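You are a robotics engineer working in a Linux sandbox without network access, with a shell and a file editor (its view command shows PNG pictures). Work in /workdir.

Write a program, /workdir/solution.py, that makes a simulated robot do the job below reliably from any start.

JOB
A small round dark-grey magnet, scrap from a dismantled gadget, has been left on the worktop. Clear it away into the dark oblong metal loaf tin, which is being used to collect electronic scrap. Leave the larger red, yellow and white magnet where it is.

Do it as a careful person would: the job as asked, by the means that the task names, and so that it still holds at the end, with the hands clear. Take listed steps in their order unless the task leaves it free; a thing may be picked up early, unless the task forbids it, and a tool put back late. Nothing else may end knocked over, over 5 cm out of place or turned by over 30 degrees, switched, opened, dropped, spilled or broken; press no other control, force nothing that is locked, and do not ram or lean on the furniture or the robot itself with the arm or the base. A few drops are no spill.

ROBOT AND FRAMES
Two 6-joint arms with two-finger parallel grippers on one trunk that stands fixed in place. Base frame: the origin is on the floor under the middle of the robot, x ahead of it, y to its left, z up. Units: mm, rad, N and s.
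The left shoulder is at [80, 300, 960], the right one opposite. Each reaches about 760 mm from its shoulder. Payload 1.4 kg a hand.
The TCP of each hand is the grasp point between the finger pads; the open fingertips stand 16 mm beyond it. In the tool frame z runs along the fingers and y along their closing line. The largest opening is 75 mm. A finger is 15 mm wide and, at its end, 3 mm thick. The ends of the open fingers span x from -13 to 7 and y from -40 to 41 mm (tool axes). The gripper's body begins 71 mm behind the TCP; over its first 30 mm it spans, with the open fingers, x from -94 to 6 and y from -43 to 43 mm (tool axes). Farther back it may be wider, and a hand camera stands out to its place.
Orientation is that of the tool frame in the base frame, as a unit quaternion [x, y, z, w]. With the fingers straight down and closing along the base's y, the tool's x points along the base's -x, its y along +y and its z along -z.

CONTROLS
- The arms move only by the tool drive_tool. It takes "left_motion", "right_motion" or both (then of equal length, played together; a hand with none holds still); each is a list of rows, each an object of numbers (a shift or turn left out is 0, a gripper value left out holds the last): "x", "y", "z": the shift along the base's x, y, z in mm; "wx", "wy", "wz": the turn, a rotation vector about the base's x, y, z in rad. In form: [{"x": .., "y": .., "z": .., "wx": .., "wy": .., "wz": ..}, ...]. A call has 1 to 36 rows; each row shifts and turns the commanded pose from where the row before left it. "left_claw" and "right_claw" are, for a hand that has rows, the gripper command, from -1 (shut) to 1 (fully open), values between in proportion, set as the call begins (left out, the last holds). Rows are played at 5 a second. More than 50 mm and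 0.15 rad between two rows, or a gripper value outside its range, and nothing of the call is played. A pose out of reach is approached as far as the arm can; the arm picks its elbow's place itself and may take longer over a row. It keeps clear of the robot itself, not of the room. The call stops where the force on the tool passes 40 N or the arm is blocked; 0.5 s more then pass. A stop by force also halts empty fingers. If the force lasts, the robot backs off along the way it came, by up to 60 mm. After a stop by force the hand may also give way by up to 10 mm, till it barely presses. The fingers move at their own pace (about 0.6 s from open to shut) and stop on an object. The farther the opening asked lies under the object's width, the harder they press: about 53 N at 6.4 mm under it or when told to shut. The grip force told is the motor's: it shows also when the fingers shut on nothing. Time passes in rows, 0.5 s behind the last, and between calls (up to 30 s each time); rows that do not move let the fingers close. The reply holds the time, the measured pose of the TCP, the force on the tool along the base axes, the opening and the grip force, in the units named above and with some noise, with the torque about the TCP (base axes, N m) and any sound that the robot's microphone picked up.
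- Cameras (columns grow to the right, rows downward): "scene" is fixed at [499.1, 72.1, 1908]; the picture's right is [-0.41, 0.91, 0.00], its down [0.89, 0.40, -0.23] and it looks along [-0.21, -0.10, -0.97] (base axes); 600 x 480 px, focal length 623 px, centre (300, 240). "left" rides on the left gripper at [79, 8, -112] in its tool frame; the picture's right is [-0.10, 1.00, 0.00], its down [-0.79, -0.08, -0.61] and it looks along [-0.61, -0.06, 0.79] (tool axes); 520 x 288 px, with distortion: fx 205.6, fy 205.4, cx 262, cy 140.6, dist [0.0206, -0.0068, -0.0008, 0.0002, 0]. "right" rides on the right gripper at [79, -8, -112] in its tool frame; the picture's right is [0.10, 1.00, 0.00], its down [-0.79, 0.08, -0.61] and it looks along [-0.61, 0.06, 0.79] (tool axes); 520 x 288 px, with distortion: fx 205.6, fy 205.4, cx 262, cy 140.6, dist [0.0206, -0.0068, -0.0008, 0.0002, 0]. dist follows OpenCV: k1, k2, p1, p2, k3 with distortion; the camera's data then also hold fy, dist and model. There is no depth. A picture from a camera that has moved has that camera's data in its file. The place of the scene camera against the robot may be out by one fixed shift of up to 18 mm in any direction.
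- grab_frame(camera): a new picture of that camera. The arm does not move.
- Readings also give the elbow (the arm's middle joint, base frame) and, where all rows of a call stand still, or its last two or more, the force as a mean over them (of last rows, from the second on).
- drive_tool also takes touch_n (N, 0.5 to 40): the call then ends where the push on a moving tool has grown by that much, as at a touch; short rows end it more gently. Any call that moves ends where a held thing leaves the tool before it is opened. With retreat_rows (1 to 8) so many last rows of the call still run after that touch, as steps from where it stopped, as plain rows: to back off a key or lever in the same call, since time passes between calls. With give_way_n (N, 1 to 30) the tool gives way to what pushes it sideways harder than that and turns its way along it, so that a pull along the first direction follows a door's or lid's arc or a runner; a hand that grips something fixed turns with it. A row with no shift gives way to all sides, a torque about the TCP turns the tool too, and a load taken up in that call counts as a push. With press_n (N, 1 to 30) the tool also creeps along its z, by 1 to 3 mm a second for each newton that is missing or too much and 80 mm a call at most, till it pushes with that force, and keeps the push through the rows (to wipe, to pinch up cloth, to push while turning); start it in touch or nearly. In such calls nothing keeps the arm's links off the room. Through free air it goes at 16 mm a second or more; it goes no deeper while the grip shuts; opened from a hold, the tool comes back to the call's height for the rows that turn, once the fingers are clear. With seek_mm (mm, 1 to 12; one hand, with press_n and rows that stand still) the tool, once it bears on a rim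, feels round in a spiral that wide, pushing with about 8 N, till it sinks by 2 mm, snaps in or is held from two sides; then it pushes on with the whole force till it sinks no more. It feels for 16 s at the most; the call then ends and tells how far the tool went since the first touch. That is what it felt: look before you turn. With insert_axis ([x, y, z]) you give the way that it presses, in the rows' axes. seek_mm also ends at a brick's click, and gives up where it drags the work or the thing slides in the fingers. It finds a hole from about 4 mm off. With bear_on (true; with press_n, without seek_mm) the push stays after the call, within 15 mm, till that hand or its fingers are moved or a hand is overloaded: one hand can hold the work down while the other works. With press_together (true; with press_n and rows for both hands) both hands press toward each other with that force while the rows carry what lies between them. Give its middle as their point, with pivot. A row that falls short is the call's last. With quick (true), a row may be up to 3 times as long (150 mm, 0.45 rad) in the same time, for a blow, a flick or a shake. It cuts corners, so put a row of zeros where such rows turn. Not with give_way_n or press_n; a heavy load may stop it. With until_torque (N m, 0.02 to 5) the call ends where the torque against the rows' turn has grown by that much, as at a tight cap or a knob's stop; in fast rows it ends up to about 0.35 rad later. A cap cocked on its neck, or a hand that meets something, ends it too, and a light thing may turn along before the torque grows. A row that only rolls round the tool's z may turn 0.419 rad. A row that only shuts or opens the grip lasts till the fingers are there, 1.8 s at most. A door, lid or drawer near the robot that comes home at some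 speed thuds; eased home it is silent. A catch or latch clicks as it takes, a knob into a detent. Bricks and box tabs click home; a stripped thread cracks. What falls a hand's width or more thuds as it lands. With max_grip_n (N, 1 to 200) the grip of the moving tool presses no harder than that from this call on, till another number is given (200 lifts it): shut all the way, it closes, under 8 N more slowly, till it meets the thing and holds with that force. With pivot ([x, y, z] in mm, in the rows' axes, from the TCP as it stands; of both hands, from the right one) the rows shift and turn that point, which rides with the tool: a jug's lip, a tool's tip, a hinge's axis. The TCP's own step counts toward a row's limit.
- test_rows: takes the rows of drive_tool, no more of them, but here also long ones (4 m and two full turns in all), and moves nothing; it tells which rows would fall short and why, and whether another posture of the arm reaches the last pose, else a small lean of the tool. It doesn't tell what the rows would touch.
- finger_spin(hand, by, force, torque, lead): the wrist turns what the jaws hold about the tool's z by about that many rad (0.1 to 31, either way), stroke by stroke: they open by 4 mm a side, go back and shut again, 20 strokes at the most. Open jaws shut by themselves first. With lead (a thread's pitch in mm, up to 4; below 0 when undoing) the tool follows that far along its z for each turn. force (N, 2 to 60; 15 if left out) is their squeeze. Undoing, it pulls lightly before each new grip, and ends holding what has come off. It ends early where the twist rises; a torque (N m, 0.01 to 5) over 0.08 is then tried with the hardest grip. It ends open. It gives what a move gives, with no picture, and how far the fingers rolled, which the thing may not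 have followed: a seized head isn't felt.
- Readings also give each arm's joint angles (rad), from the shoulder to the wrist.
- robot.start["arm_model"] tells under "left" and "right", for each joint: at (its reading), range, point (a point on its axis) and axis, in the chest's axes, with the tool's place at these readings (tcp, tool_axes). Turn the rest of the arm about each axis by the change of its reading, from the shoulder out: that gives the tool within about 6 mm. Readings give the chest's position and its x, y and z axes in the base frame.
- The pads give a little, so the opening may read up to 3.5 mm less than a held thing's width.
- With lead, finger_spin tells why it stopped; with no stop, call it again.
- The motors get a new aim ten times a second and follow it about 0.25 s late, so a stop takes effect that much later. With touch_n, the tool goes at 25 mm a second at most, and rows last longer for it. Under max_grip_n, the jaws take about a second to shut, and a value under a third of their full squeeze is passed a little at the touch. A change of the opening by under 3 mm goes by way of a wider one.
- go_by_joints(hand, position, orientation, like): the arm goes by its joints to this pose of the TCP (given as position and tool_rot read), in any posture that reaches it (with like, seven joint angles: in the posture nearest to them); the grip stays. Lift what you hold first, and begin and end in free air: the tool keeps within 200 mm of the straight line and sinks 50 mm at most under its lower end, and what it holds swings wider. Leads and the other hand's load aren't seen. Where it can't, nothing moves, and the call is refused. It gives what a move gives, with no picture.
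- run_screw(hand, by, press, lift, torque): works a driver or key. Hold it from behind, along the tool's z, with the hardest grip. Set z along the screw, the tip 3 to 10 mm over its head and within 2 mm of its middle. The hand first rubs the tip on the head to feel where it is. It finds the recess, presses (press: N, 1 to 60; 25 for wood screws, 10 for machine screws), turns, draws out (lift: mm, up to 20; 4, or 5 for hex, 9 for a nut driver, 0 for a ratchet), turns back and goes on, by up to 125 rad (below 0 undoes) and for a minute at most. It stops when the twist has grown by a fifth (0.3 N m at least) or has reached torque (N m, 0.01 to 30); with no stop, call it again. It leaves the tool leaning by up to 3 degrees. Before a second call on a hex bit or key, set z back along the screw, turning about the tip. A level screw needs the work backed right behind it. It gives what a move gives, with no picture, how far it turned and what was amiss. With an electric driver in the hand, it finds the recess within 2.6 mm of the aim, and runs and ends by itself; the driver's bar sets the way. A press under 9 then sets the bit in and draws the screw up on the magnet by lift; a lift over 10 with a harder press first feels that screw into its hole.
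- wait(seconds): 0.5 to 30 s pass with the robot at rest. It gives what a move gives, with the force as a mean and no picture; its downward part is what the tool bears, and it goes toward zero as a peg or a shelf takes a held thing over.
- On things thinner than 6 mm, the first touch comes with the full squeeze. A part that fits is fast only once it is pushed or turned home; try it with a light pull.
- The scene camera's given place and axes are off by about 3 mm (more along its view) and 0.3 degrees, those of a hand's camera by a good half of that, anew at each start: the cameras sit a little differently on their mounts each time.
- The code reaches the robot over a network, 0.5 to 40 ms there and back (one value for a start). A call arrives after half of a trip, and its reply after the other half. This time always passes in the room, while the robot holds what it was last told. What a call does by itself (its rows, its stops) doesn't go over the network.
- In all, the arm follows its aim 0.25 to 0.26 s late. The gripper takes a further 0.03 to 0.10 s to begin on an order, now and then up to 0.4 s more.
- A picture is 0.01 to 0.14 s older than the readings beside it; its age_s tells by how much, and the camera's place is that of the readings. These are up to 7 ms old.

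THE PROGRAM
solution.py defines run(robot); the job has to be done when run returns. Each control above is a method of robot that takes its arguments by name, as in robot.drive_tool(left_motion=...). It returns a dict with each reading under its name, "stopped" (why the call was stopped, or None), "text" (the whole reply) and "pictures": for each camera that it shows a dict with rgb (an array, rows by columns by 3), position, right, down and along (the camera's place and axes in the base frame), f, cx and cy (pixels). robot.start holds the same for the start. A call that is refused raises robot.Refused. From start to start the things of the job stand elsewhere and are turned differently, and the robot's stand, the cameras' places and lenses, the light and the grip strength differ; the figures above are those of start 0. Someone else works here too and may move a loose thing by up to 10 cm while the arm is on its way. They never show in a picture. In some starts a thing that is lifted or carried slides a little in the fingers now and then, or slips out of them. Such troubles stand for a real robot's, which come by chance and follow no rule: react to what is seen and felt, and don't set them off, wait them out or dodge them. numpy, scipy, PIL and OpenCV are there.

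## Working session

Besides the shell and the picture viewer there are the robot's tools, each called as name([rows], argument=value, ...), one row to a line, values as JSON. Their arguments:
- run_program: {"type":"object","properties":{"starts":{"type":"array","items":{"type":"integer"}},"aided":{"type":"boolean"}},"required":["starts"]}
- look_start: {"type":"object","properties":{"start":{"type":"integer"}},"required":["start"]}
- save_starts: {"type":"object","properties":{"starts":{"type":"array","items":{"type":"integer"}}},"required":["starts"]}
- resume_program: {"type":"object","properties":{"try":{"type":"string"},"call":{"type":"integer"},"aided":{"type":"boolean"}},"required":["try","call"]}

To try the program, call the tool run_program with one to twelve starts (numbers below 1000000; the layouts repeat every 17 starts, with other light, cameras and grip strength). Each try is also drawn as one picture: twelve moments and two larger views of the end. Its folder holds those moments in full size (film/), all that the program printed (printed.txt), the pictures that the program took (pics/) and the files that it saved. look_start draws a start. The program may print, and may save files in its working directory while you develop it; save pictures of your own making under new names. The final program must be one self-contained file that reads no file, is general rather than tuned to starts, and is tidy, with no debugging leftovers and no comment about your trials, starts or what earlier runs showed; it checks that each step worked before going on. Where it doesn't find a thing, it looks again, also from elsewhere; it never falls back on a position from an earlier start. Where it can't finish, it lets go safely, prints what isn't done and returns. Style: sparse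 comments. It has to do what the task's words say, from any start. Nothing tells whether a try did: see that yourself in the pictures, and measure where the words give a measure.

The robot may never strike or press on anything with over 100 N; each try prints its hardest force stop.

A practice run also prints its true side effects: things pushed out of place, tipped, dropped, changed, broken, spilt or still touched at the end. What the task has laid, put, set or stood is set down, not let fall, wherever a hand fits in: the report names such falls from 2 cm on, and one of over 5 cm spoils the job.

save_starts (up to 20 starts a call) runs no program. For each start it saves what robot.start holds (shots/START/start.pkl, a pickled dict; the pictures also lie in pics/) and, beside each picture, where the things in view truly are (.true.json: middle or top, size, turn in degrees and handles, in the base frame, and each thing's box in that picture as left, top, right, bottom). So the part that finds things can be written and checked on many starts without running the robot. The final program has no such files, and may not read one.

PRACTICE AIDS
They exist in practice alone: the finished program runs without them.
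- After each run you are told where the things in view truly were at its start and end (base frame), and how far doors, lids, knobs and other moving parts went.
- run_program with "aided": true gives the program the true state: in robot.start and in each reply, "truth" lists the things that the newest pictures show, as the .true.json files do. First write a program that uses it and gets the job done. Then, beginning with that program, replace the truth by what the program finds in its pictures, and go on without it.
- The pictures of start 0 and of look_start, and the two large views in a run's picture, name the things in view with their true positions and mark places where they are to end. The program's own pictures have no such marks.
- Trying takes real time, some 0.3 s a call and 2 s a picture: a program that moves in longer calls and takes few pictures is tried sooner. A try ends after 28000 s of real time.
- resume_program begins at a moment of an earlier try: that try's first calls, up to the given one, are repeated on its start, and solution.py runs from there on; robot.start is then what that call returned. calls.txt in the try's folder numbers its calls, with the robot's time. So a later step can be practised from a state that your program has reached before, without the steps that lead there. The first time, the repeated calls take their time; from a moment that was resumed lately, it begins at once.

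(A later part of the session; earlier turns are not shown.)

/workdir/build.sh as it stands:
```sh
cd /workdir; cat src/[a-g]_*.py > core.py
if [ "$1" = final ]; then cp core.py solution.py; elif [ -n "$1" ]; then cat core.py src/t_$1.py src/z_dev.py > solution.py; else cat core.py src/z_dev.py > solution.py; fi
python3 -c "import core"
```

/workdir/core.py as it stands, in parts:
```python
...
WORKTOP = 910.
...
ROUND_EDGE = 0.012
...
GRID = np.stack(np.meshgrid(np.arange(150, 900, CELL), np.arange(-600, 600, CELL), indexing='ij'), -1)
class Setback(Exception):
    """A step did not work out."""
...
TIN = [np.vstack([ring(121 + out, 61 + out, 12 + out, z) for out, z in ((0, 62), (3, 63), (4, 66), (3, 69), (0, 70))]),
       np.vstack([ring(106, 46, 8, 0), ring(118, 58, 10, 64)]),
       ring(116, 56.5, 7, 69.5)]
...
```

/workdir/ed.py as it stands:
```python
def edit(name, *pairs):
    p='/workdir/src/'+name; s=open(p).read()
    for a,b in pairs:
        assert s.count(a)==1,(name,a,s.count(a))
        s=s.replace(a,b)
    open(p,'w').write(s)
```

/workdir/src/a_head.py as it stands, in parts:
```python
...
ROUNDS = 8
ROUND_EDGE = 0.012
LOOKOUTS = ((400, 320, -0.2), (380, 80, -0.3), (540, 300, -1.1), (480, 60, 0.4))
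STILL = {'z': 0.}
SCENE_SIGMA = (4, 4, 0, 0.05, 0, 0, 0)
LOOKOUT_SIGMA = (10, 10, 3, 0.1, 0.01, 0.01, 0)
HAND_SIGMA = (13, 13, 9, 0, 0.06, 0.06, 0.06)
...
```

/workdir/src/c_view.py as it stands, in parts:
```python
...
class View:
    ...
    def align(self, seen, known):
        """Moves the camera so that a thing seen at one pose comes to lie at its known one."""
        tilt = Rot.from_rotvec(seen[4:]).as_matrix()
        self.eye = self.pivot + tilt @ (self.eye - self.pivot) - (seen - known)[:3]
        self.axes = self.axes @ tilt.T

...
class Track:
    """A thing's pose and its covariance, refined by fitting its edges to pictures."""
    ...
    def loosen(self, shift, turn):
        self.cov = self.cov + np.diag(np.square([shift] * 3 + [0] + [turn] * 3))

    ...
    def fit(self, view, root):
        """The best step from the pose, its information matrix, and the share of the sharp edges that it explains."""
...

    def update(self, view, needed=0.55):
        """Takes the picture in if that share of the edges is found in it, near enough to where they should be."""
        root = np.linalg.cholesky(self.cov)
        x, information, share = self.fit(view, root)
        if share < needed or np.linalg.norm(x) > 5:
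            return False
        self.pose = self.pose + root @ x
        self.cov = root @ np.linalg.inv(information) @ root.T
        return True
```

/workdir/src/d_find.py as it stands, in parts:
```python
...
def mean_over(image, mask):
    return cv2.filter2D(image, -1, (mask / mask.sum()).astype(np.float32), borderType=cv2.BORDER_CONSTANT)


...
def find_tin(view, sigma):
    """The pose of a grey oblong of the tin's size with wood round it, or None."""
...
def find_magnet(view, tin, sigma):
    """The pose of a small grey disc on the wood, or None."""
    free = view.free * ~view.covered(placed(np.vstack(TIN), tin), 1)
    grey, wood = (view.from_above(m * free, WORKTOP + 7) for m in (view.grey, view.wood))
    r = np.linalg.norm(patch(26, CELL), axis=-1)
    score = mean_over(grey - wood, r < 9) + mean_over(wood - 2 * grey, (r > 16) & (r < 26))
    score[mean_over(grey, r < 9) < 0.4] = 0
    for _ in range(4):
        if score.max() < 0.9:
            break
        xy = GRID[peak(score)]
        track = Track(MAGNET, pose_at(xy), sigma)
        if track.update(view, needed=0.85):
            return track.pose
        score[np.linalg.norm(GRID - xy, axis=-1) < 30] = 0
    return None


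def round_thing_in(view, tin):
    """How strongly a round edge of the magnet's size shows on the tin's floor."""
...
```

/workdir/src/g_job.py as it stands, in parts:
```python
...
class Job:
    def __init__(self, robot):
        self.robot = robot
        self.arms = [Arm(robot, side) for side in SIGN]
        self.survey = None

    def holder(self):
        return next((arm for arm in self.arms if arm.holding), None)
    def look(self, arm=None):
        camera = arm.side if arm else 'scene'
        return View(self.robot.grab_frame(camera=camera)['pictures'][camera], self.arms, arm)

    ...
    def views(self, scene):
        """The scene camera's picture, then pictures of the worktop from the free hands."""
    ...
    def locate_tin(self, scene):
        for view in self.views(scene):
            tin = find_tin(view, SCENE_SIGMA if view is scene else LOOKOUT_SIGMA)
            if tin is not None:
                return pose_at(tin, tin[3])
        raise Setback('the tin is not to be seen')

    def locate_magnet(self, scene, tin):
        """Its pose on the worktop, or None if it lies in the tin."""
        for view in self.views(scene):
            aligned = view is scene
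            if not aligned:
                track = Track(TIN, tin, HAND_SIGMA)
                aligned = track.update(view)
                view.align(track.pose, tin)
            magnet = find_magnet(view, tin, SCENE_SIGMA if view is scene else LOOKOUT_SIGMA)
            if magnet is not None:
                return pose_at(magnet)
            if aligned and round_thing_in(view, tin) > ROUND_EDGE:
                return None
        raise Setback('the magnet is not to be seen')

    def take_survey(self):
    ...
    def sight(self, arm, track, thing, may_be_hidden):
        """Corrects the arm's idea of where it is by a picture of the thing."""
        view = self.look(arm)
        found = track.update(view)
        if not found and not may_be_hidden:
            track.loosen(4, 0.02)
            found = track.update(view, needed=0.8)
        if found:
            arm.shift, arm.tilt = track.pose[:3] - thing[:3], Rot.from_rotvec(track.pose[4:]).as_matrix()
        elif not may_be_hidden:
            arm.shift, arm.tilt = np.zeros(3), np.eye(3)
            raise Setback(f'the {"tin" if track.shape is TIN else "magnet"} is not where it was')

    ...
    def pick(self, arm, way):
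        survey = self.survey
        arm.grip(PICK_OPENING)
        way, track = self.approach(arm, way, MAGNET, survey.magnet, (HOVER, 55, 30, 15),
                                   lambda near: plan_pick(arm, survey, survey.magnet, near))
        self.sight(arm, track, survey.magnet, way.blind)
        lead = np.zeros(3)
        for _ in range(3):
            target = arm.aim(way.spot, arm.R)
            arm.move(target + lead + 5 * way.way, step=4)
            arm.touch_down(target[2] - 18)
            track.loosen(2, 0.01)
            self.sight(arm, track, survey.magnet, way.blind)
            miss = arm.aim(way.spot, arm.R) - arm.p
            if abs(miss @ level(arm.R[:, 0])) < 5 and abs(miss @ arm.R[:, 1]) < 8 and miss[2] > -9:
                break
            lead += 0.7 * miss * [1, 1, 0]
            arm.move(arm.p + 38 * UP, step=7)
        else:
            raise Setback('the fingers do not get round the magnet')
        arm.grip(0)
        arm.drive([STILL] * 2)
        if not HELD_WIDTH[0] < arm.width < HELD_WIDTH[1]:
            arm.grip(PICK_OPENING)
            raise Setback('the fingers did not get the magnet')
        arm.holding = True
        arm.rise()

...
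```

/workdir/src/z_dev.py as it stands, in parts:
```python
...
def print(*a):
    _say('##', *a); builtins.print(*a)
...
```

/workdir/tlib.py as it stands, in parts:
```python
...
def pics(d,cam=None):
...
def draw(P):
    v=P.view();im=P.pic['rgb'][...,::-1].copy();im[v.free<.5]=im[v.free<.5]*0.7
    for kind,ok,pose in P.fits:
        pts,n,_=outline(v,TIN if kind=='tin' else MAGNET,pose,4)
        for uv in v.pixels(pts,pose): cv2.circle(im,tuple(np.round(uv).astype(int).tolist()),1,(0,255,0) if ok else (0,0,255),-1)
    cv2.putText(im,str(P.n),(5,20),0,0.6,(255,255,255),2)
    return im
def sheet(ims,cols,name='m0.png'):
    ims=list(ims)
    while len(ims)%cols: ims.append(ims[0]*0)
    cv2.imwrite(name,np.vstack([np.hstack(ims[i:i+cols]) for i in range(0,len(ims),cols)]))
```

run_program(starts=[0,1,4,6,9,12,13,16], aided=true)

```text
start 0: the program ran to its end; ended at 104 s after 89 calls; force stops 0; side effects: none; picture: runs/009_start0/film.png
truly, at the start (base frame, mm): fridge magnet middle [388.0, -70.0, 916.0], turned 9.0 degrees; loaf tin middle [389.0, 141.0, 945.0], turned 90.0 degrees; dish cloth middle [499.0, 509.0, 911.0]; fridge magnet middle [500.0, -230.0, 916.0], turned -180.0 degrees; sponge middle [660.0, 210.0, 926.0]; left top drawer middle [522.0, -585.0, 761.0], slid to 0.0 (shut 0.0, open 420.0)
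truly, at the end (base frame, mm): fridge magnet middle [399.0, 101.0, 920.0], turned -23.0 degrees; loaf tin middle [390.0, 139.0, 945.0], turned 90.0 degrees; dish cloth middle [499.0, 509.0, 911.0]; fridge magnet middle [500.0, -230.0, 916.0], turned -180.0 degrees; teaspoon middle [660.0, -480.0, 917.0], turned -165.0 degrees; left top drawer middle [522.0, -585.0, 761.0], slid to 0.0 (shut 0.0, open 420.0); coaster middle [660.0, -320.0, 913.0], turned -180.0 degrees
truly, parts that move: left top drawer slides from 0 (shut) to 420 (open) mm: 0 at the start, 0 to 0 on the way, 0 at the end

start 1: the program ran to its end; ended at 117 s after 95 calls; force stops 0; side effects: none; picture: runs/009_start1/film.png
truly, at the start (base frame, mm): fridge magnet middle [582.0, -154.0, 916.0], turned 1.0 degrees; loaf tin middle [475.0, 152.0, 945.0], turned 68.0 degrees; fridge magnet middle [550.0, -230.0, 916.0], turned -180.0 degrees; dish cloth middle [549.0, 509.0, 911.0]; sponge middle [710.0, 210.0, 926.0]; coaster middle [710.0, -320.0, 913.0], turned -180.0 degrees; left top drawer middle [572.0, -585.0, 761.0], slid to 0.0 (shut 0.0, open 420.0)
truly, at the end (base frame, mm): fridge magnet middle [455.0, 107.0, 920.0], turned 53.0 degrees; loaf tin middle [475.0, 152.0, 945.0], turned 68.0 degrees; dish cloth middle [549.0, 509.0, 911.0]; fridge magnet middle [550.0, -230.0, 916.0], turned -180.0 degrees
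truly, parts that move: left top drawer slides from 0 (shut) to 420 (open) mm: 0 at the start, 0 to 0 on the way, 0 at the end; kitchen scale tare button slides from 0 (shut) to 2 (open) mm: -0 at the start, -0 to -0 on the way, -0 at the end

start 4: the program ran to its end; ended at 159 s after 132 calls; force stops 0; side effects: none; picture: runs/009_start4/film.png
truly, at the start (base frame, mm): fridge magnet middle [646.0, -82.0, 916.0], turned -137.0 degrees; loaf tin middle [553.0, 211.0, 945.0], turned -85.0 degrees; fridge magnet middle [600.0, -230.0, 916.0], turned -180.0 degrees; dish cloth middle [599.0, 509.0, 911.0]; left top drawer middle [622.0, -585.0, 761.0], slid to 0.0 (shut 0.0, open 420.0)
truly, at the end (base frame, mm): fridge magnet middle [573.0, 173.0, 920.0], turned -76.0 degrees; loaf tin middle [553.0, 211.0, 945.0], turned -85.0 degrees; dish cloth middle [599.0, 509.0, 911.0]; fridge magnet middle [600.0, -230.0, 916.0], turned -180.0 degrees
truly, parts that move: left top drawer slides from 0 (shut) to 420 (open) mm: 0 at the start, 0 to 0 on the way, 0 at the end; kitchen scale tare button slides from 0 (shut) to 2 (open) mm: -0 at the start, -0 to -0 on the way, -0 at the end

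start 6: the program ran to its end; ended at 115 s after 93 calls; force stops 0; side effects: none; picture: runs/009_start6/film.png
truly, at the start (base frame, mm): fridge magnet middle [473.0, -171.0, 916.0], turned -31.0 degrees; loaf tin middle [514.0, -32.0, 945.0], turned 18.0 degrees; fridge magnet middle [550.0, -230.0, 916.0], turned -180.0 degrees; dish cloth middle [549.0, 509.0, 911.0]; sponge middle [710.0, 210.0, 926.0]
truly, at the end (base frame, mm): fridge magnet middle [478.0, -29.0, 920.0], turned -6.0 degrees; loaf tin middle [514.0, -32.0, 945.0], turned 18.0 degrees; dish cloth middle [549.0, 509.0, 911.0]; fridge magnet middle [550.0, -230.0, 916.0], turned -180.0 degrees
truly, parts that move: left top drawer slides from 0 (shut) to 420 (open) mm: 0 at the start, 0 to 0 on the way, 0 at the end

start 9: the program ran to its end; ended at 113 s after 92 calls; force stops 0; side effects: none; picture: runs/009_start9/film.png
truly, at the start (base frame, mm): fridge magnet middle [521.0, -119.0, 916.0], turned -169.0 degrees; loaf tin middle [512.0, 90.0, 945.0], turned -110.0 degrees; fridge magnet middle [600.0, -180.0, 916.0], turned -180.0 degrees; dish cloth middle [599.0, 559.0, 911.0]; left top drawer middle [622.0, -535.0, 761.0], slid to 0.0 (shut 0.0, open 420.0)
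truly, at the end (base frame, mm): fridge magnet middle [525.0, 55.0, 920.0], turned 178.0 degrees; loaf tin middle [512.0, 90.0, 945.0], turned -110.0 degrees; dish cloth middle [599.0, 559.0, 911.0]; fridge magnet middle [600.0, -180.0, 916.0], turned -180.0 degrees
truly, parts that move: left top drawer slides from 0 (shut) to 420 (open) mm: 0 at the start, 0 to 0 on the way, 0 at the end

start 12: the program ran to its end; ended at 119 s after 93 calls; force stops 0; side effects: none; picture: runs/009_start12/film.png
truly, at the start (base frame, mm): fridge magnet middle [617.0, -180.0, 916.0], turned 157.0 degrees; loaf tin middle [494.0, 76.0, 945.0], turned 141.0 degrees; fridge magnet middle [550.0, -230.0, 916.0], turned -180.0 degrees; dish cloth middle [549.0, 509.0, 911.0]; sponge middle [710.0, 210.0, 926.0]; coaster middle [710.0, -320.0, 913.0], turned -180.0 degrees
truly, at the end (base frame, mm): fridge magnet middle [501.0, 96.0, 920.0], turned -158.0 degrees; loaf tin middle [492.0, 74.0, 945.0], turned 141.0 degrees; dish cloth middle [549.0, 509.0, 911.0]; fridge magnet middle [550.0, -230.0, 916.0], turned -180.0 degrees; teaspoon middle [710.0, -480.0, 917.0], turned -165.0 degrees
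truly, parts that move: left top drawer slides from 0 (shut) to 420 (open) mm: 0 at the start, 0 to 0 on the way, 0 at the end; kitchen scale tare button slides from 0 (shut) to 2 (open) mm: -0 at the start, -0 to -0 on the way, -0 at the end

start 13: the program ran to its end; ended at 154 s after 125 calls; force stops 0; side effects: none; picture: runs/009_start13/film.png
truly, at the start (base frame, mm): fridge magnet middle [564.0, 9.0, 916.0], turned 142.0 degrees; loaf tin middle [550.0, 110.0, 945.0], turned -180.0 degrees; dish cloth middle [549.0, 509.0, 911.0]; sponge middle [710.0, 210.0, 926.0]
truly, at the end (base frame, mm): fridge magnet middle [530.0, 100.0, 920.0], turned 60.0 degrees; loaf tin middle [550.0, 110.0, 945.0], turned -180.0 degrees; dish cloth middle [549.0, 509.0, 911.0]; fridge magnet middle [550.0, -230.0, 916.0], turned -180.0 degrees; teaspoon middle [710.0, -480.0, 917.0], turned -165.0 degrees
truly, parts that move: left top drawer slides from 0 (shut) to 420 (open) mm: 0 at the start, 0 to 0 on the way, 0 at the end

start 16: the program ran to its end; ended at 117 s after 96 calls; force stops 0; side effects: none; picture: runs/009_start16/film.png
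truly, at the start (base frame, mm): fridge magnet middle [627.0, -52.0, 916.0], turned -107.0 degrees; loaf tin middle [466.0, 66.0, 945.0], turned -58.0 degrees; fridge magnet middle [550.0, -280.0, 916.0], turned -180.0 degrees; dish cloth middle [549.0, 459.0, 911.0]; sponge middle [710.0, 160.0, 926.0]; coaster middle [710.0, -370.0, 913.0], turned -180.0 degrees
truly, at the end (base frame, mm): fridge magnet middle [469.0, 74.0, 920.0], turned -117.0 degrees; loaf tin middle [466.0, 66.0, 945.0], turned -58.0 degrees; dish cloth middle [549.0, 459.0, 911.0]; fridge magnet middle [550.0, -280.0, 916.0], turned -180.0 degrees
truly, parts that move: kitchen scale tare button slides from 0 (shut) to 2 (open) mm: -0 at the start, -0 to -0 on the way, -0 at the end
```

```bash
cd /workdir && python3 - <<'EOF'
from ed import edit
edit('g_job.py',("""        view = self.look(arm)
        found = track.update(view)
        if not found and not may_be_hidden:
            track.loosen(4, 0.02)
            found = track.update(view, needed=0.8)
        if found:
            arm.shift""","""        if track.follow(self.look(arm)):
            arm.shift"""))
edit('c_view.py',("""        self.cov = root @ np.linalg.inv(information) @ root.T
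        return True
""","""        self.cov = root @ np.linalg.inv(information) @ root.T
        return True

    def follow(self, view):
        \"\"\"Updates, but looks a little farther afield before it settles for a poor fit.\"\"\"
        cov = self.cov
        for _ in range(2):
            if self.update(view, GOOD_FIT):
                return True
            self.loosen(4, 0.02)
        self.cov = cov
        return self.update(view)
"""),("needed=0.55","needed=FAIR_FIT"))
edit('d_find.py',("needed=0.85","GOOD_FIT"))
edit('a_head.py',("ROUND_EDGE = 0.012\n","FAIR_FIT, GOOD_FIT = 0.55, 0.85\nROUND_EDGE = 0.012\n"))
EOF
sh build.sh look
cat > tlook.py <<'EOF'
from tlib import *
import sys
from multiprocessing import Pool
def one(d):
    A=pics(d);S=[p for p in A if p.cam=='scene'];H=[p for p in A if p.cam!='scene'];out=[d];ims=[]
    for phase,sc,hs in (('before',S[0],H[:8]),('after',S[-1],H[-8:])):
        v=sc.view();tin=find_tin(v,SCENE_SIGMA);mag=find_magnet(v,tin,SCENE_SIGMA)
        l1=l2=l3=''
        for p in hs:
            v=p.view();t=find_tin(v,LOOKOUT_SIGMA)
            l1+=' %13s'%('-' if t is None else str(np.r_[(t-tin)[:2],(np.degrees(t[3]-tin[3])+90)%180-90].round().astype(int)).replace('  ',' '))
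            T=Track(TIN,tin,HAND_SIGMA);ok=T.update(v);p.fits=[('tin',ok,T.pose)]
            v.align(T.pose,tin)
            m=find_magnet(v,tin,LOOKOUT_SIGMA)
            l2+=' %13s'%('-' if m is None else str((m[:2]-(0 if mag is None else mag[:2])).round().astype(int)))
            l3+=' %13s'%(('' if ok else 'x')+'%.3f'%round_thing_in(v,tin))
            if phase=='after':ims.append(cv2.resize(draw(p),None,fx=.75,fy=.75))
        out+=[phase[0]+' tin'+l1,'  mag'+l2,'  rnd'+l3]
    return '\n'.join(out),ims
R=Pool(4).map(one,sorted(glob.glob('runs/%s_*'%sys.argv[1])))
for t,_ in R: print(t)
sheet(R[0][1]+R[1][1],4)
EOF
python3 tlook.py 009
```

```text
runs/009_start0
b tin       [7 3 0]     [ 9 -2 0]      [10 5 0]             -             -     [ 3 11 0]             -             -
  mag             -       [-2 -3]             -             -       [ 3 -7]       [-1 -3]       [ 1 -6]             -
  rnd         0.007         0.004         0.003         0.000         0.000         0.002         0.009         0.000
a tin       [7 3 0]     [ 9 -2 0]      [10 6 0]             -             -    [ 2 14 -1]             -             -
  mag             -             -             -             -             -             -             -             -
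  rnd         0.019         0.031         0.013         0.000         0.000         0.027         0.008         0.000
runs/009_start1
b tin      [20 3 6]      [-1 3 6]     [ 8 -2 6]     [ 5 -8 7]             -    [15 17 -2]             -             -
  mag       [-1  3]             -             -       [ 2 -1]             -       [-4 -4]       [ 2 -8]       [-3 -6]
  rnd         0.008         0.005         0.007         0.004         0.004         0.003         0.000         0.001
a tin      [20 3 6]      [-1 3 6]     [ 8 -1 6]     [ 5 -7 6]             -    [15 15 -2]             -             -
  mag             -             -             -             -             -             -             -             -
  rnd         0.011         0.018         0.010         0.006         0.003         0.004         0.003         0.003
runs/009_start12
b tin      [10 4 0]     [ 4 -5 2]     [ 5 3 -1]  [ 23 -19  0]             -             -             -  [-19 -11  2]
  mag             -             -             -       [ 1 -3]       [-3 -4]       [-6  0]       [-1 -1]       [ 0 -4]
  rnd         0.002         0.002         0.004         0.007         0.000         0.000         0.000         0.000
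a tin     [10 4 -1]     [ 5 -5 2]     [ 6 2 -1]  [ 22 -20 -1]             -             -             -  [-19 -11  2]
  mag             -             -             -             -             -             -             -             -
  rnd         0.019         0.014         0.007         0.024         0.000         0.000         0.000         0.000
runs/009_start13
b tin       [9 7 2]       [2 6 2]       [7 6 3]       [3 3 2]             -  [-13 -20  6]             -             -
  mag             -             -             -             -       [-2 -3]       [-4 -2]             -       [-1 -3]
  rnd         0.002         0.001         0.003         0.007         0.000         0.001         0.000         0.004
a tin     [ 9 10 4]       [2 6 2]       [7 5 2]       [4 3 2]             -             -             -             -
  mag             -             -             -             -             -             -             -             -
  rnd         0.004         0.009         0.034         0.050         0.000         0.000         0.000         0.000
runs/009_start16
b tin     [17 -3 2]     [ 8 -7 3]     [12 -4 2]  [ 15 -17  2]             -  [ -1 -12 -1]   [ 1 -12  0]    [ 4 -9 -1]
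  mag             -             -       [ 4 -3]             -             -       [ 1 -4]       [ 1 -4]       [ 0 -3]
  rnd         0.005         0.002         0.006         0.004         0.000         0.000         0.001         0.002
a tin     [17 -3 2]     [ 7 -7 3]     [12 -4 2]  [ 16 -18  2]             -  [ -1 -11 -1]   [ 2 -10 -1]    [ 3 -9 -1]
  mag             -             -             -             -             -             -             -             -
  rnd         0.028         0.008         0.025         0.020         0.000         0.000         0.000         0.015
runs/009_start4
b tin             -             -     [11 38 0]     [13 19 0]             -             -             -             -
  mag       [-3 -1]         [1 2]       [-1 -4]       [-2  0]             -       [-2 -3]             -       [ 8 -4]
  rnd         0.014         0.000         0.001         0.002         0.000         0.000        x0.000         0.001
a tin             -             -     [12 38 0]     [13 18 0]             -             -             -             -
  mag             -   [ 355 -443]             -             -             -             -             -             -
  rnd         0.009         0.000         0.025         0.026         0.000         0.000         0.004         0.000
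runs/009_start6
b tin             -     [ 5 -5 0]             -    [ 8 -1 -1]     [17 10 0]     [ 3 9 -2]     [10 8 -2]    [26 14 -1]
  mag             -             -             -             -       [ 0 -4]       [-2  0]       [ 0 -4]             -
  rnd         0.000         0.003         0.000         0.011         0.000         0.001         0.000         0.001
a tin             -     [ 5 -4 0]             -     [20 3 -1]      [17 9 0]     [ 3 9 -2]             -    [37 19 -1]
  mag             -             -             -             -             -             -             -             -
  rnd         0.000         0.001         0.000         0.017         0.010         0.012         0.031         0.024
runs/009_start9
b tin             -     [ 9 2 -1]     [ 7 5 -1]     [ 8 5 -1]    [11 -2 -2]    [ 5 -7 -2]             -     [10 4 -2]
  mag             -             -             -             -       [-1 -5]       [-1 -3]       [ 0 -3]       [-2 -3]
  rnd         0.000         0.017         0.015         0.005         0.005         0.002         0.000         0.005
a tin             -     [10 3 -1]     [ 7 6 -1]     [ 8 5 -1]    [10 -7 -2]    [ 3 -9 -2]             -     [10 5 -2]
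  mag             -             -             -             -             -             -             -             -
  rnd         0.000         0.018         0.027         0.013         0.009         0.024         0.002         0.012
```

View /workdir/m0.png

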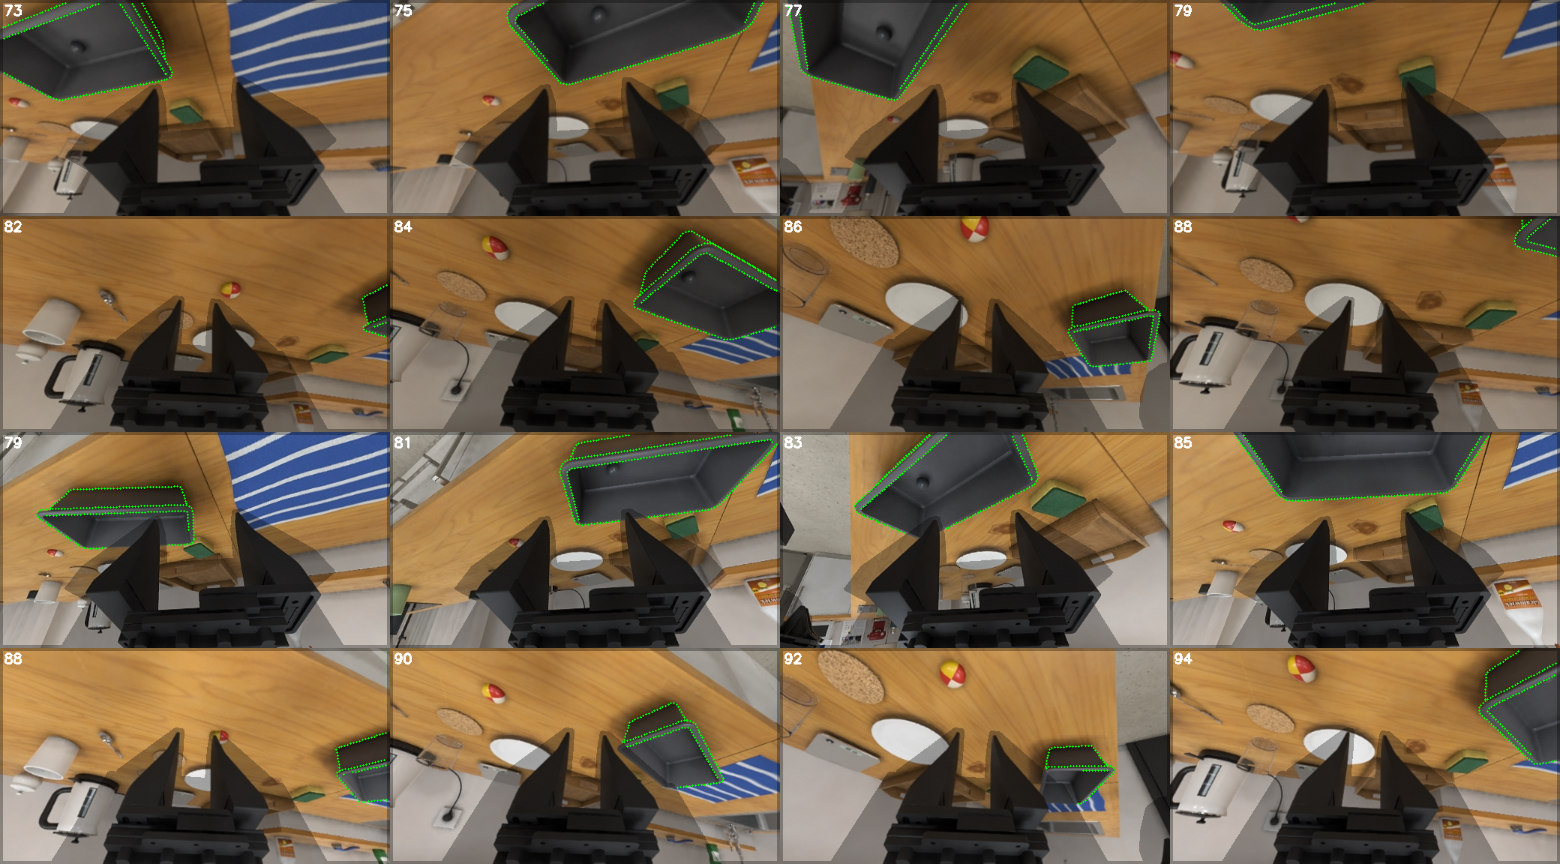

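```bash
cd /workdir && python3 - <<'EOF'
from ed import edit
edit('d_find.py',("    score[mean_over(grey, r < 9) < 0.4] = 0\n",
"""    distance = np.hypot(np.linalg.norm(GRID - view.eye[:2], axis=-1), view.eye[2] - WORKTOP)
    score[(mean_over(grey, r < 9) < 0.4) | (distance > 2.1 * view.focal[0])] = 0
"""))
edit('g_job.py',("""        for view in self.views(scene):
            aligned = view is scene
""","""        in_tin = False
        for view in self.views(scene):
            aligned = view is scene
"""),
("""            if aligned and round_thing_in(view, tin) > ROUND_EDGE:
                return None
        raise Setback('the magnet is not to be seen')
""","""            in_tin |= aligned and round_thing_in(view, tin) > ROUND_EDGE * (1 if view is scene else 1.5)
            if in_tin and view is scene and self.lifted:
                break
        if not in_tin:
            raise Setback('the magnet is not to be seen')
        return None
"""),
("        self.survey = None\n","        self.survey = None\n        self.lifted = False\n"),
("        arm.holding = True\n","        arm.holding = self.lifted = True\n"))
EOF
sh build.sh look; for s in 0 12; do grep -B3 -A1 -E "TRUTH \('loaf" runs/009_start$s/out.txt | cut -c1-150 | tail -n +6; grep plan runs/009_start$s/out.txt | cut -c1-150; done
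```

```text
   TRUTH ('frid', [397.0, 98.0, 926.0], -23.0, 2)
  61 65.70 r d [ 0.  0. -4.] err [ 1.   1.3 -1.3] p [388.9 104.3 936.6] F [0.9 2.3 1.1] w 19.80 
   TRUTH ('frid', [398.0, 100.0, 920.0], -23.0, 1)
   TRUTH ('loaf', [390.0, 140.0, 945.0], 90.0, 0)
  62 66.90 r d [ 0.  0. -4.] err [1.9 1.1 3.6] p [390.8 105.4 936.2] F [-0.1 -0.5  2.7] w 19.90 
--
NOTE rest [ 0.9  1.2 -2.1] pitch/roll [28.3 -0.9] w 19.90
  65 70.20 r d [0. 0. 0.] err [0.7 2.4 0.3] p [390.9 107.9 936.4] F [2.2 3.  5. ] w 32.30 
   TRUTH ('frid', [399.0, 101.0, 920.0], -23.0, 0)
   TRUTH ('loaf', [390.0, 139.0, 945.0], 90.0, 0)
  66 71.70 r d [ 0.  0. 28.] err [-1.8 -3.  -9.7] p [389.1 104.9 954.7] F [-4.7 -7.3 -2.7] w 32.30 
   plan left place clear 18.11 score 16.89 blind 0 [395.1 128.7 914. ] yaw/pitch/roll [ 3.5 27.  -0. ] lean 0.30
   plan right place clear 18.01 score 16.10 blind 0 [394.9  98.7 914. ] yaw/pitch/roll [ 3.6 27.  -0. ] lean 0.60
   plan left pick clear 23.63 score 20.43 blind 0 [382.1 -68.9 910. ] yaw/pitch/roll [-8.9 27.  -0. ] lean 0.30
   plan right pick clear 24.95 score 21.83 blind 0 [382.1 -68.9 910. ] yaw/pitch/roll [35.7 27.  -0. ] lean 0.30
   TRUTH ('frid', [499.0, 93.0, 925.0], -158.0, 4)
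  67 82.00 r d [ 0.  0. -4.] err [ 0.3  0.3 -0.9] p [503.4  88.7 927.5] F [2.8 1.7 2.8] w 20.20 
   TRUTH ('frid', [499.0, 94.0, 920.0], -158.0, 4)
   TRUTH ('loaf', [492.0, 75.0, 945.0], 141.0, 0)
  68 83.10 r d [ 0.  0. -4.] err [0.4 0.4 3.7] p [503.8  89.1 927.2] F [3.7 2.6 3.8] w 20.20 
   TRUTH ('frid', [500.0, 94.0, 920.0], -158.0, 4)
   TRUTH ('loaf', [492.0, 74.0, 945.0], 141.0, 0)
  69 84.30 r d [ 0.  0. -4.] err [0.5 1.2 3.7] p [504.3  90.3 926.9] F [3.3 2.9 4.5] w 20.20 
   plan left place clear 18.26 score 13.21 blind 0 [471.  103.4 914. ] yaw/pitch/roll [56.6 29.7  8. ] lean 0.30
   plan right place clear 19.08 score 17.73 blind 0 [474.8 108.  914. ] yaw/pitch/roll [50.3 33.  -0. ] lean 0.60
   plan left pick None
   plan right pick clear 32.75 score 21.41 blind 0 [ 616.4 -185.9  910. ] yaw/pitch/roll [11.6 30.  -0. ] lean 0.60
   plan right pick clear 30.89 score 20.47 blind 0 [ 616.4 -185.9  910. ] yaw/pitch/roll [11.6 33.  -0. ] lean 0.60
   plan right place clear 16.30 score 14.00 blind 0 [498.   89.1 914. ] yaw/pitch/roll [50.3 36.  -0. ] lean 0.60
```

```bash
cd /workdir && cat > src/t_blind.py <<'EOF'

_fm, _ft, _rt, _ch = find_magnet, find_tin, round_thing_in, Job.choose
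def _scene(v): return v.focal[0] > 400
def find_magnet(v, *a): return None if _scene(v) else _fm(v, *a)
def find_tin(v, *a): return None if _scene(v) and _T else _ft(v, *a)
def round_thing_in(v, *a): return 0. if _scene(v) else _rt(v, *a)
_run0 = run
def run(robot):
    global _T
    t = [o for o in robot.start['truth'] if o['name'] == 'loaf tin'][0]['centre']
    _T = t[0] < 500
    if t[1] < 100:
        globals().update(find_magnet=_fm, find_tin=_ft, round_thing_in=_rt)
        def release(self, arm, way, r=Job.release):
            if way.spot[2] > WORKTOP + 1: raise Setback('test')
            r(self, arm, way)
        Job.release = release
        globals()['ROUNDS'] = 2
    _run0(robot)
EOF
sh build.sh blind
```

```text
(no output)
```

run_program(starts=[0,1,13,4,14,6,8,16], aided=true)

```text
start 0: the program ran to its end; ended at 104 s after 79 calls; force stops 0; side effects: none; picture: runs/010_start0/film.png
truly, at the start (base frame, mm): fridge magnet middle [388.0, -70.0, 916.0], turned 9.0 degrees; loaf tin middle [389.0, 141.0, 945.0], turned 90.0 degrees; dish cloth middle [499.0, 509.0, 911.0]; fridge magnet middle [500.0, -230.0, 916.0], turned -180.0 degrees; sponge middle [660.0, 210.0, 926.0]; left top drawer middle [522.0, -585.0, 761.0], slid to 0.0 (shut 0.0, open 420.0)
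truly, at the end (base frame, mm): fridge magnet middle [409.0, 102.0, 920.0], turned -25.0 degrees; loaf tin middle [388.0, 140.0, 945.0], turned 89.0 degrees; dish cloth middle [499.0, 509.0, 911.0]; fridge magnet middle [500.0, -230.0, 916.0], turned -180.0 degrees; teaspoon middle [660.0, -480.0, 917.0], turned -165.0 degrees; left top drawer middle [522.0, -585.0, 761.0], slid to 0.0 (shut 0.0, open 420.0); coaster middle [660.0, -320.0, 913.0], turned -180.0 degrees
truly, parts that move: left top drawer slides from 0 (shut) to 420 (open) mm: 0 at the start, 0 to 0 on the way, 0 at the end
Done: the small magnet lies in the tin.

start 1: the program ran to its end; ended at 148 s after 102 calls; force stops 0; side effects: none; picture: runs/010_start1/film.png
truly, at the start (base frame, mm): fridge magnet middle [582.0, -154.0, 916.0], turned 1.0 degrees; loaf tin middle [475.0, 152.0, 945.0], turned 68.0 degrees; fridge magnet middle [550.0, -230.0, 916.0], turned -180.0 degrees; dish cloth middle [549.0, 509.0, 911.0]; sponge middle [710.0, 210.0, 926.0]; coaster middle [710.0, -320.0, 913.0], turned -180.0 degrees; left top drawer middle [572.0, -585.0, 761.0], slid to 0.0 (shut 0.0, open 420.0)
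truly, at the end (base frame, mm): fridge magnet middle [478.0, 117.0, 920.0], turned -26.0 degrees; loaf tin middle [475.0, 152.0, 945.0], turned 69.0 degrees; dish cloth middle [549.0, 509.0, 911.0]; fridge magnet middle [550.0, -230.0, 916.0], turned -180.0 degrees
truly, parts that move: left top drawer slides from 0 (shut) to 420 (open) mm: 0 at the start, 0 to 0 on the way, 0 at the end
Setback: something on the worktop has been moved.
Done: the small magnet lies in the tin.

start 13: the program ran to its end; ended at 413 s after 307 calls; force stops 0; side effects: none; picture: runs/010_start13/film.png
truly, at the start (base frame, mm): fridge magnet middle [564.0, 9.0, 916.0], turned 142.0 degrees; loaf tin middle [550.0, 110.0, 945.0], turned -180.0 degrees; dish cloth middle [549.0, 509.0, 911.0]; sponge middle [710.0, 210.0, 926.0]
truly, at the end (base frame, mm): fridge magnet middle [509.0, 99.0, 920.0], turned 59.0 degrees; loaf tin middle [550.0, 110.0, 945.0], turned -180.0 degrees; dish cloth middle [549.0, 509.0, 911.0]; fridge magnet middle [550.0, -230.0, 916.0], turned -180.0 degrees; teaspoon middle [710.0, -480.0, 917.0], turned -165.0 degrees
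truly, parts that move: left top drawer slides from 0 (shut) to 420 (open) mm: 0 at the start, 0 to 0 on the way, 0 at the end
Setback: the magnet slipped out of the fingers.
Setback: the magnet is not where it was.
Setback: the magnet is not where it was.
Setback: the magnet is not where it was.
Setback: the magnet is not where it was.
Setback: the magnet is not where it was.
Done: the small magnet lies in the tin.

start 4: the program ran to its end; ended at 187 s after 138 calls; force stops 1, the hardest at 40 N; side effects: none; picture: runs/010_start4/film.png
truly, at the start (base frame, mm): fridge magnet middle [646.0, -82.0, 916.0], turned -137.0 degrees; loaf tin middle [553.0, 211.0, 945.0], turned -85.0 degrees; fridge magnet middle [600.0, -230.0, 916.0], turned -180.0 degrees; dish cloth middle [599.0, 509.0, 911.0]; left top drawer middle [622.0, -585.0, 761.0], slid to 0.0 (shut 0.0, open 420.0)
truly, at the end (base frame, mm): fridge magnet middle [570.0, 193.0, 920.0], turned -74.0 degrees; loaf tin middle [553.0, 211.0, 945.0], turned -85.0 degrees; dish cloth middle [599.0, 509.0, 911.0]; fridge magnet middle [600.0, -230.0, 916.0], turned -180.0 degrees
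truly, parts that move: left top drawer slides from 0 (shut) to 420 (open) mm: 0 at the start, 0 to 0 on the way, 0 at the end; kitchen scale tare button slides from 0 (shut) to 2 (open) mm: -0 at the start, -0 to -0 on the way, -0 at the end
Setback: the right arm stopped: stopped in row 7 (right hand): the force on the tool passed its limit at 40 N (the readings are from after the stop); the commanded pose is now the measured one.
Done: the small magnet lies in the tin.

start 14: the program ran to its end; ended at 143 s after 99 calls; force stops 0; side effects: none; picture: runs/010_start14/film.png
truly, at the start (base frame, mm): fridge magnet middle [630.0, -77.0, 916.0], turned -117.0 degrees; loaf tin middle [465.0, 159.0, 945.0], turned 85.0 degrees; fridge magnet middle [550.0, -280.0, 916.0], turned -180.0 degrees; dish cloth middle [549.0, 459.0, 911.0]; sponge middle [710.0, 160.0, 926.0]; coaster middle [710.0, -370.0, 913.0], turned -180.0 degrees
truly, at the end (base frame, mm): fridge magnet middle [484.0, 126.0, 920.0], turned -124.0 degrees; loaf tin middle [465.0, 159.0, 945.0], turned 85.0 degrees; dish cloth middle [549.0, 459.0, 911.0]; fridge magnet middle [550.0, -280.0, 916.0], turned -180.0 degrees
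truly, parts that move: kitchen scale tare button slides from 0 (shut) to 2 (open) mm: -0 at the start, -0 to -0 on the way, -0 at the end; left top drawer slides from 0 (shut) to 420 (open) mm: 0 at the start, 0 to 0 on the way, 0 at the end
Setback: something is in the way of the hand.
Done: the small magnet lies in the tin.

start 6: the program ran to its end; ended at 105 s after 80 calls; force stops 0; side effects: none; picture: runs/010_start6/film.png
truly, at the start (base frame, mm): fridge magnet middle [473.0, -171.0, 916.0], turned -31.0 degrees; loaf tin middle [514.0, -32.0, 945.0], turned 18.0 degrees; fridge magnet middle [550.0, -230.0, 916.0], turned -180.0 degrees; dish cloth middle [549.0, 509.0, 911.0]; sponge middle [710.0, 210.0, 926.0]
truly, at the end (base frame, mm): fridge magnet middle [421.0, -237.0, 916.0], turned -109.0 degrees; loaf tin middle [514.0, -32.0, 945.0], turned 18.0 degrees; dish cloth middle [549.0, 509.0, 911.0]; fridge magnet middle [550.0, -230.0, 916.0], turned -180.0 degrees
truly, parts that move: left top drawer slides from 0 (shut) to 420 (open) mm: 0 at the start, 0 to 0 on the way, 0 at the end
Setback: test.
Setback: test.
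Not done: the small magnet has not been seen in the tin.

start 8: the program ran to its end; ended at 86 s after 75 calls; force stops 0; side effects: none; picture: runs/010_start8/film.png
truly, at the start (base frame, mm): fridge magnet middle [412.0, -200.0, 916.0], turned 46.0 degrees; loaf tin middle [574.0, 15.0, 945.0], turned 2.0 degrees; dish cloth middle [499.0, 459.0, 911.0]; fridge magnet middle [500.0, -280.0, 916.0], turned -180.0 degrees; sponge middle [660.0, 160.0, 926.0]; left top drawer middle [522.0, -635.0, 761.0], slid to 0.0 (shut 0.0, open 420.0)
truly, at the end (base frame, mm): fridge magnet middle [368.0, -300.0, 916.0], turned 27.0 degrees; loaf tin middle [574.0, 15.0, 945.0], turned 2.0 degrees; dish cloth middle [499.0, 459.0, 911.0]; fridge magnet middle [500.0, -280.0, 916.0], turned -180.0 degrees; teaspoon middle [660.0, -530.0, 917.0], turned -165.0 degrees; coaster middle [660.0, -370.0, 913.0], turned -180.0 degrees; left top drawer middle [522.0, -635.0, 761.0], slid to 0.0 (shut 0.0, open 420.0)
truly, parts that move: left top drawer slides from 0 (shut) to 420 (open) mm: 0 at the start, 0 to 0 on the way, 0 at the end
Setback: test.
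Setback: test.
Not done: the small magnet has not been seen in the tin.

start 16: the program ran to its end; ended at 32 s after 16 calls; force stops 0; side effects: none; picture: runs/010_start16/film.png
truly, at the start (base frame, mm): fridge magnet middle [627.0, -52.0, 916.0], turned -107.0 degrees; loaf tin middle [466.0, 66.0, 945.0], turned -58.0 degrees; fridge magnet middle [550.0, -280.0, 916.0], turned -180.0 degrees; dish cloth middle [549.0, 459.0, 911.0]; sponge middle [710.0, 160.0, 926.0]; coaster middle [710.0, -370.0, 913.0], turned -180.0 degrees
truly, at the end (base frame, mm): fridge magnet middle [627.0, -52.0, 916.0], turned -107.0 degrees; loaf tin middle [469.0, -22.0, 945.0], turned -58.0 degrees; dish cloth middle [549.0, 459.0, 911.0]; fridge magnet middle [550.0, -280.0, 916.0], turned -180.0 degrees
Setback: something on the worktop has been moved.
Setback: no hand has room to do it.
Not done: the small magnet has not been seen in the tin.
```

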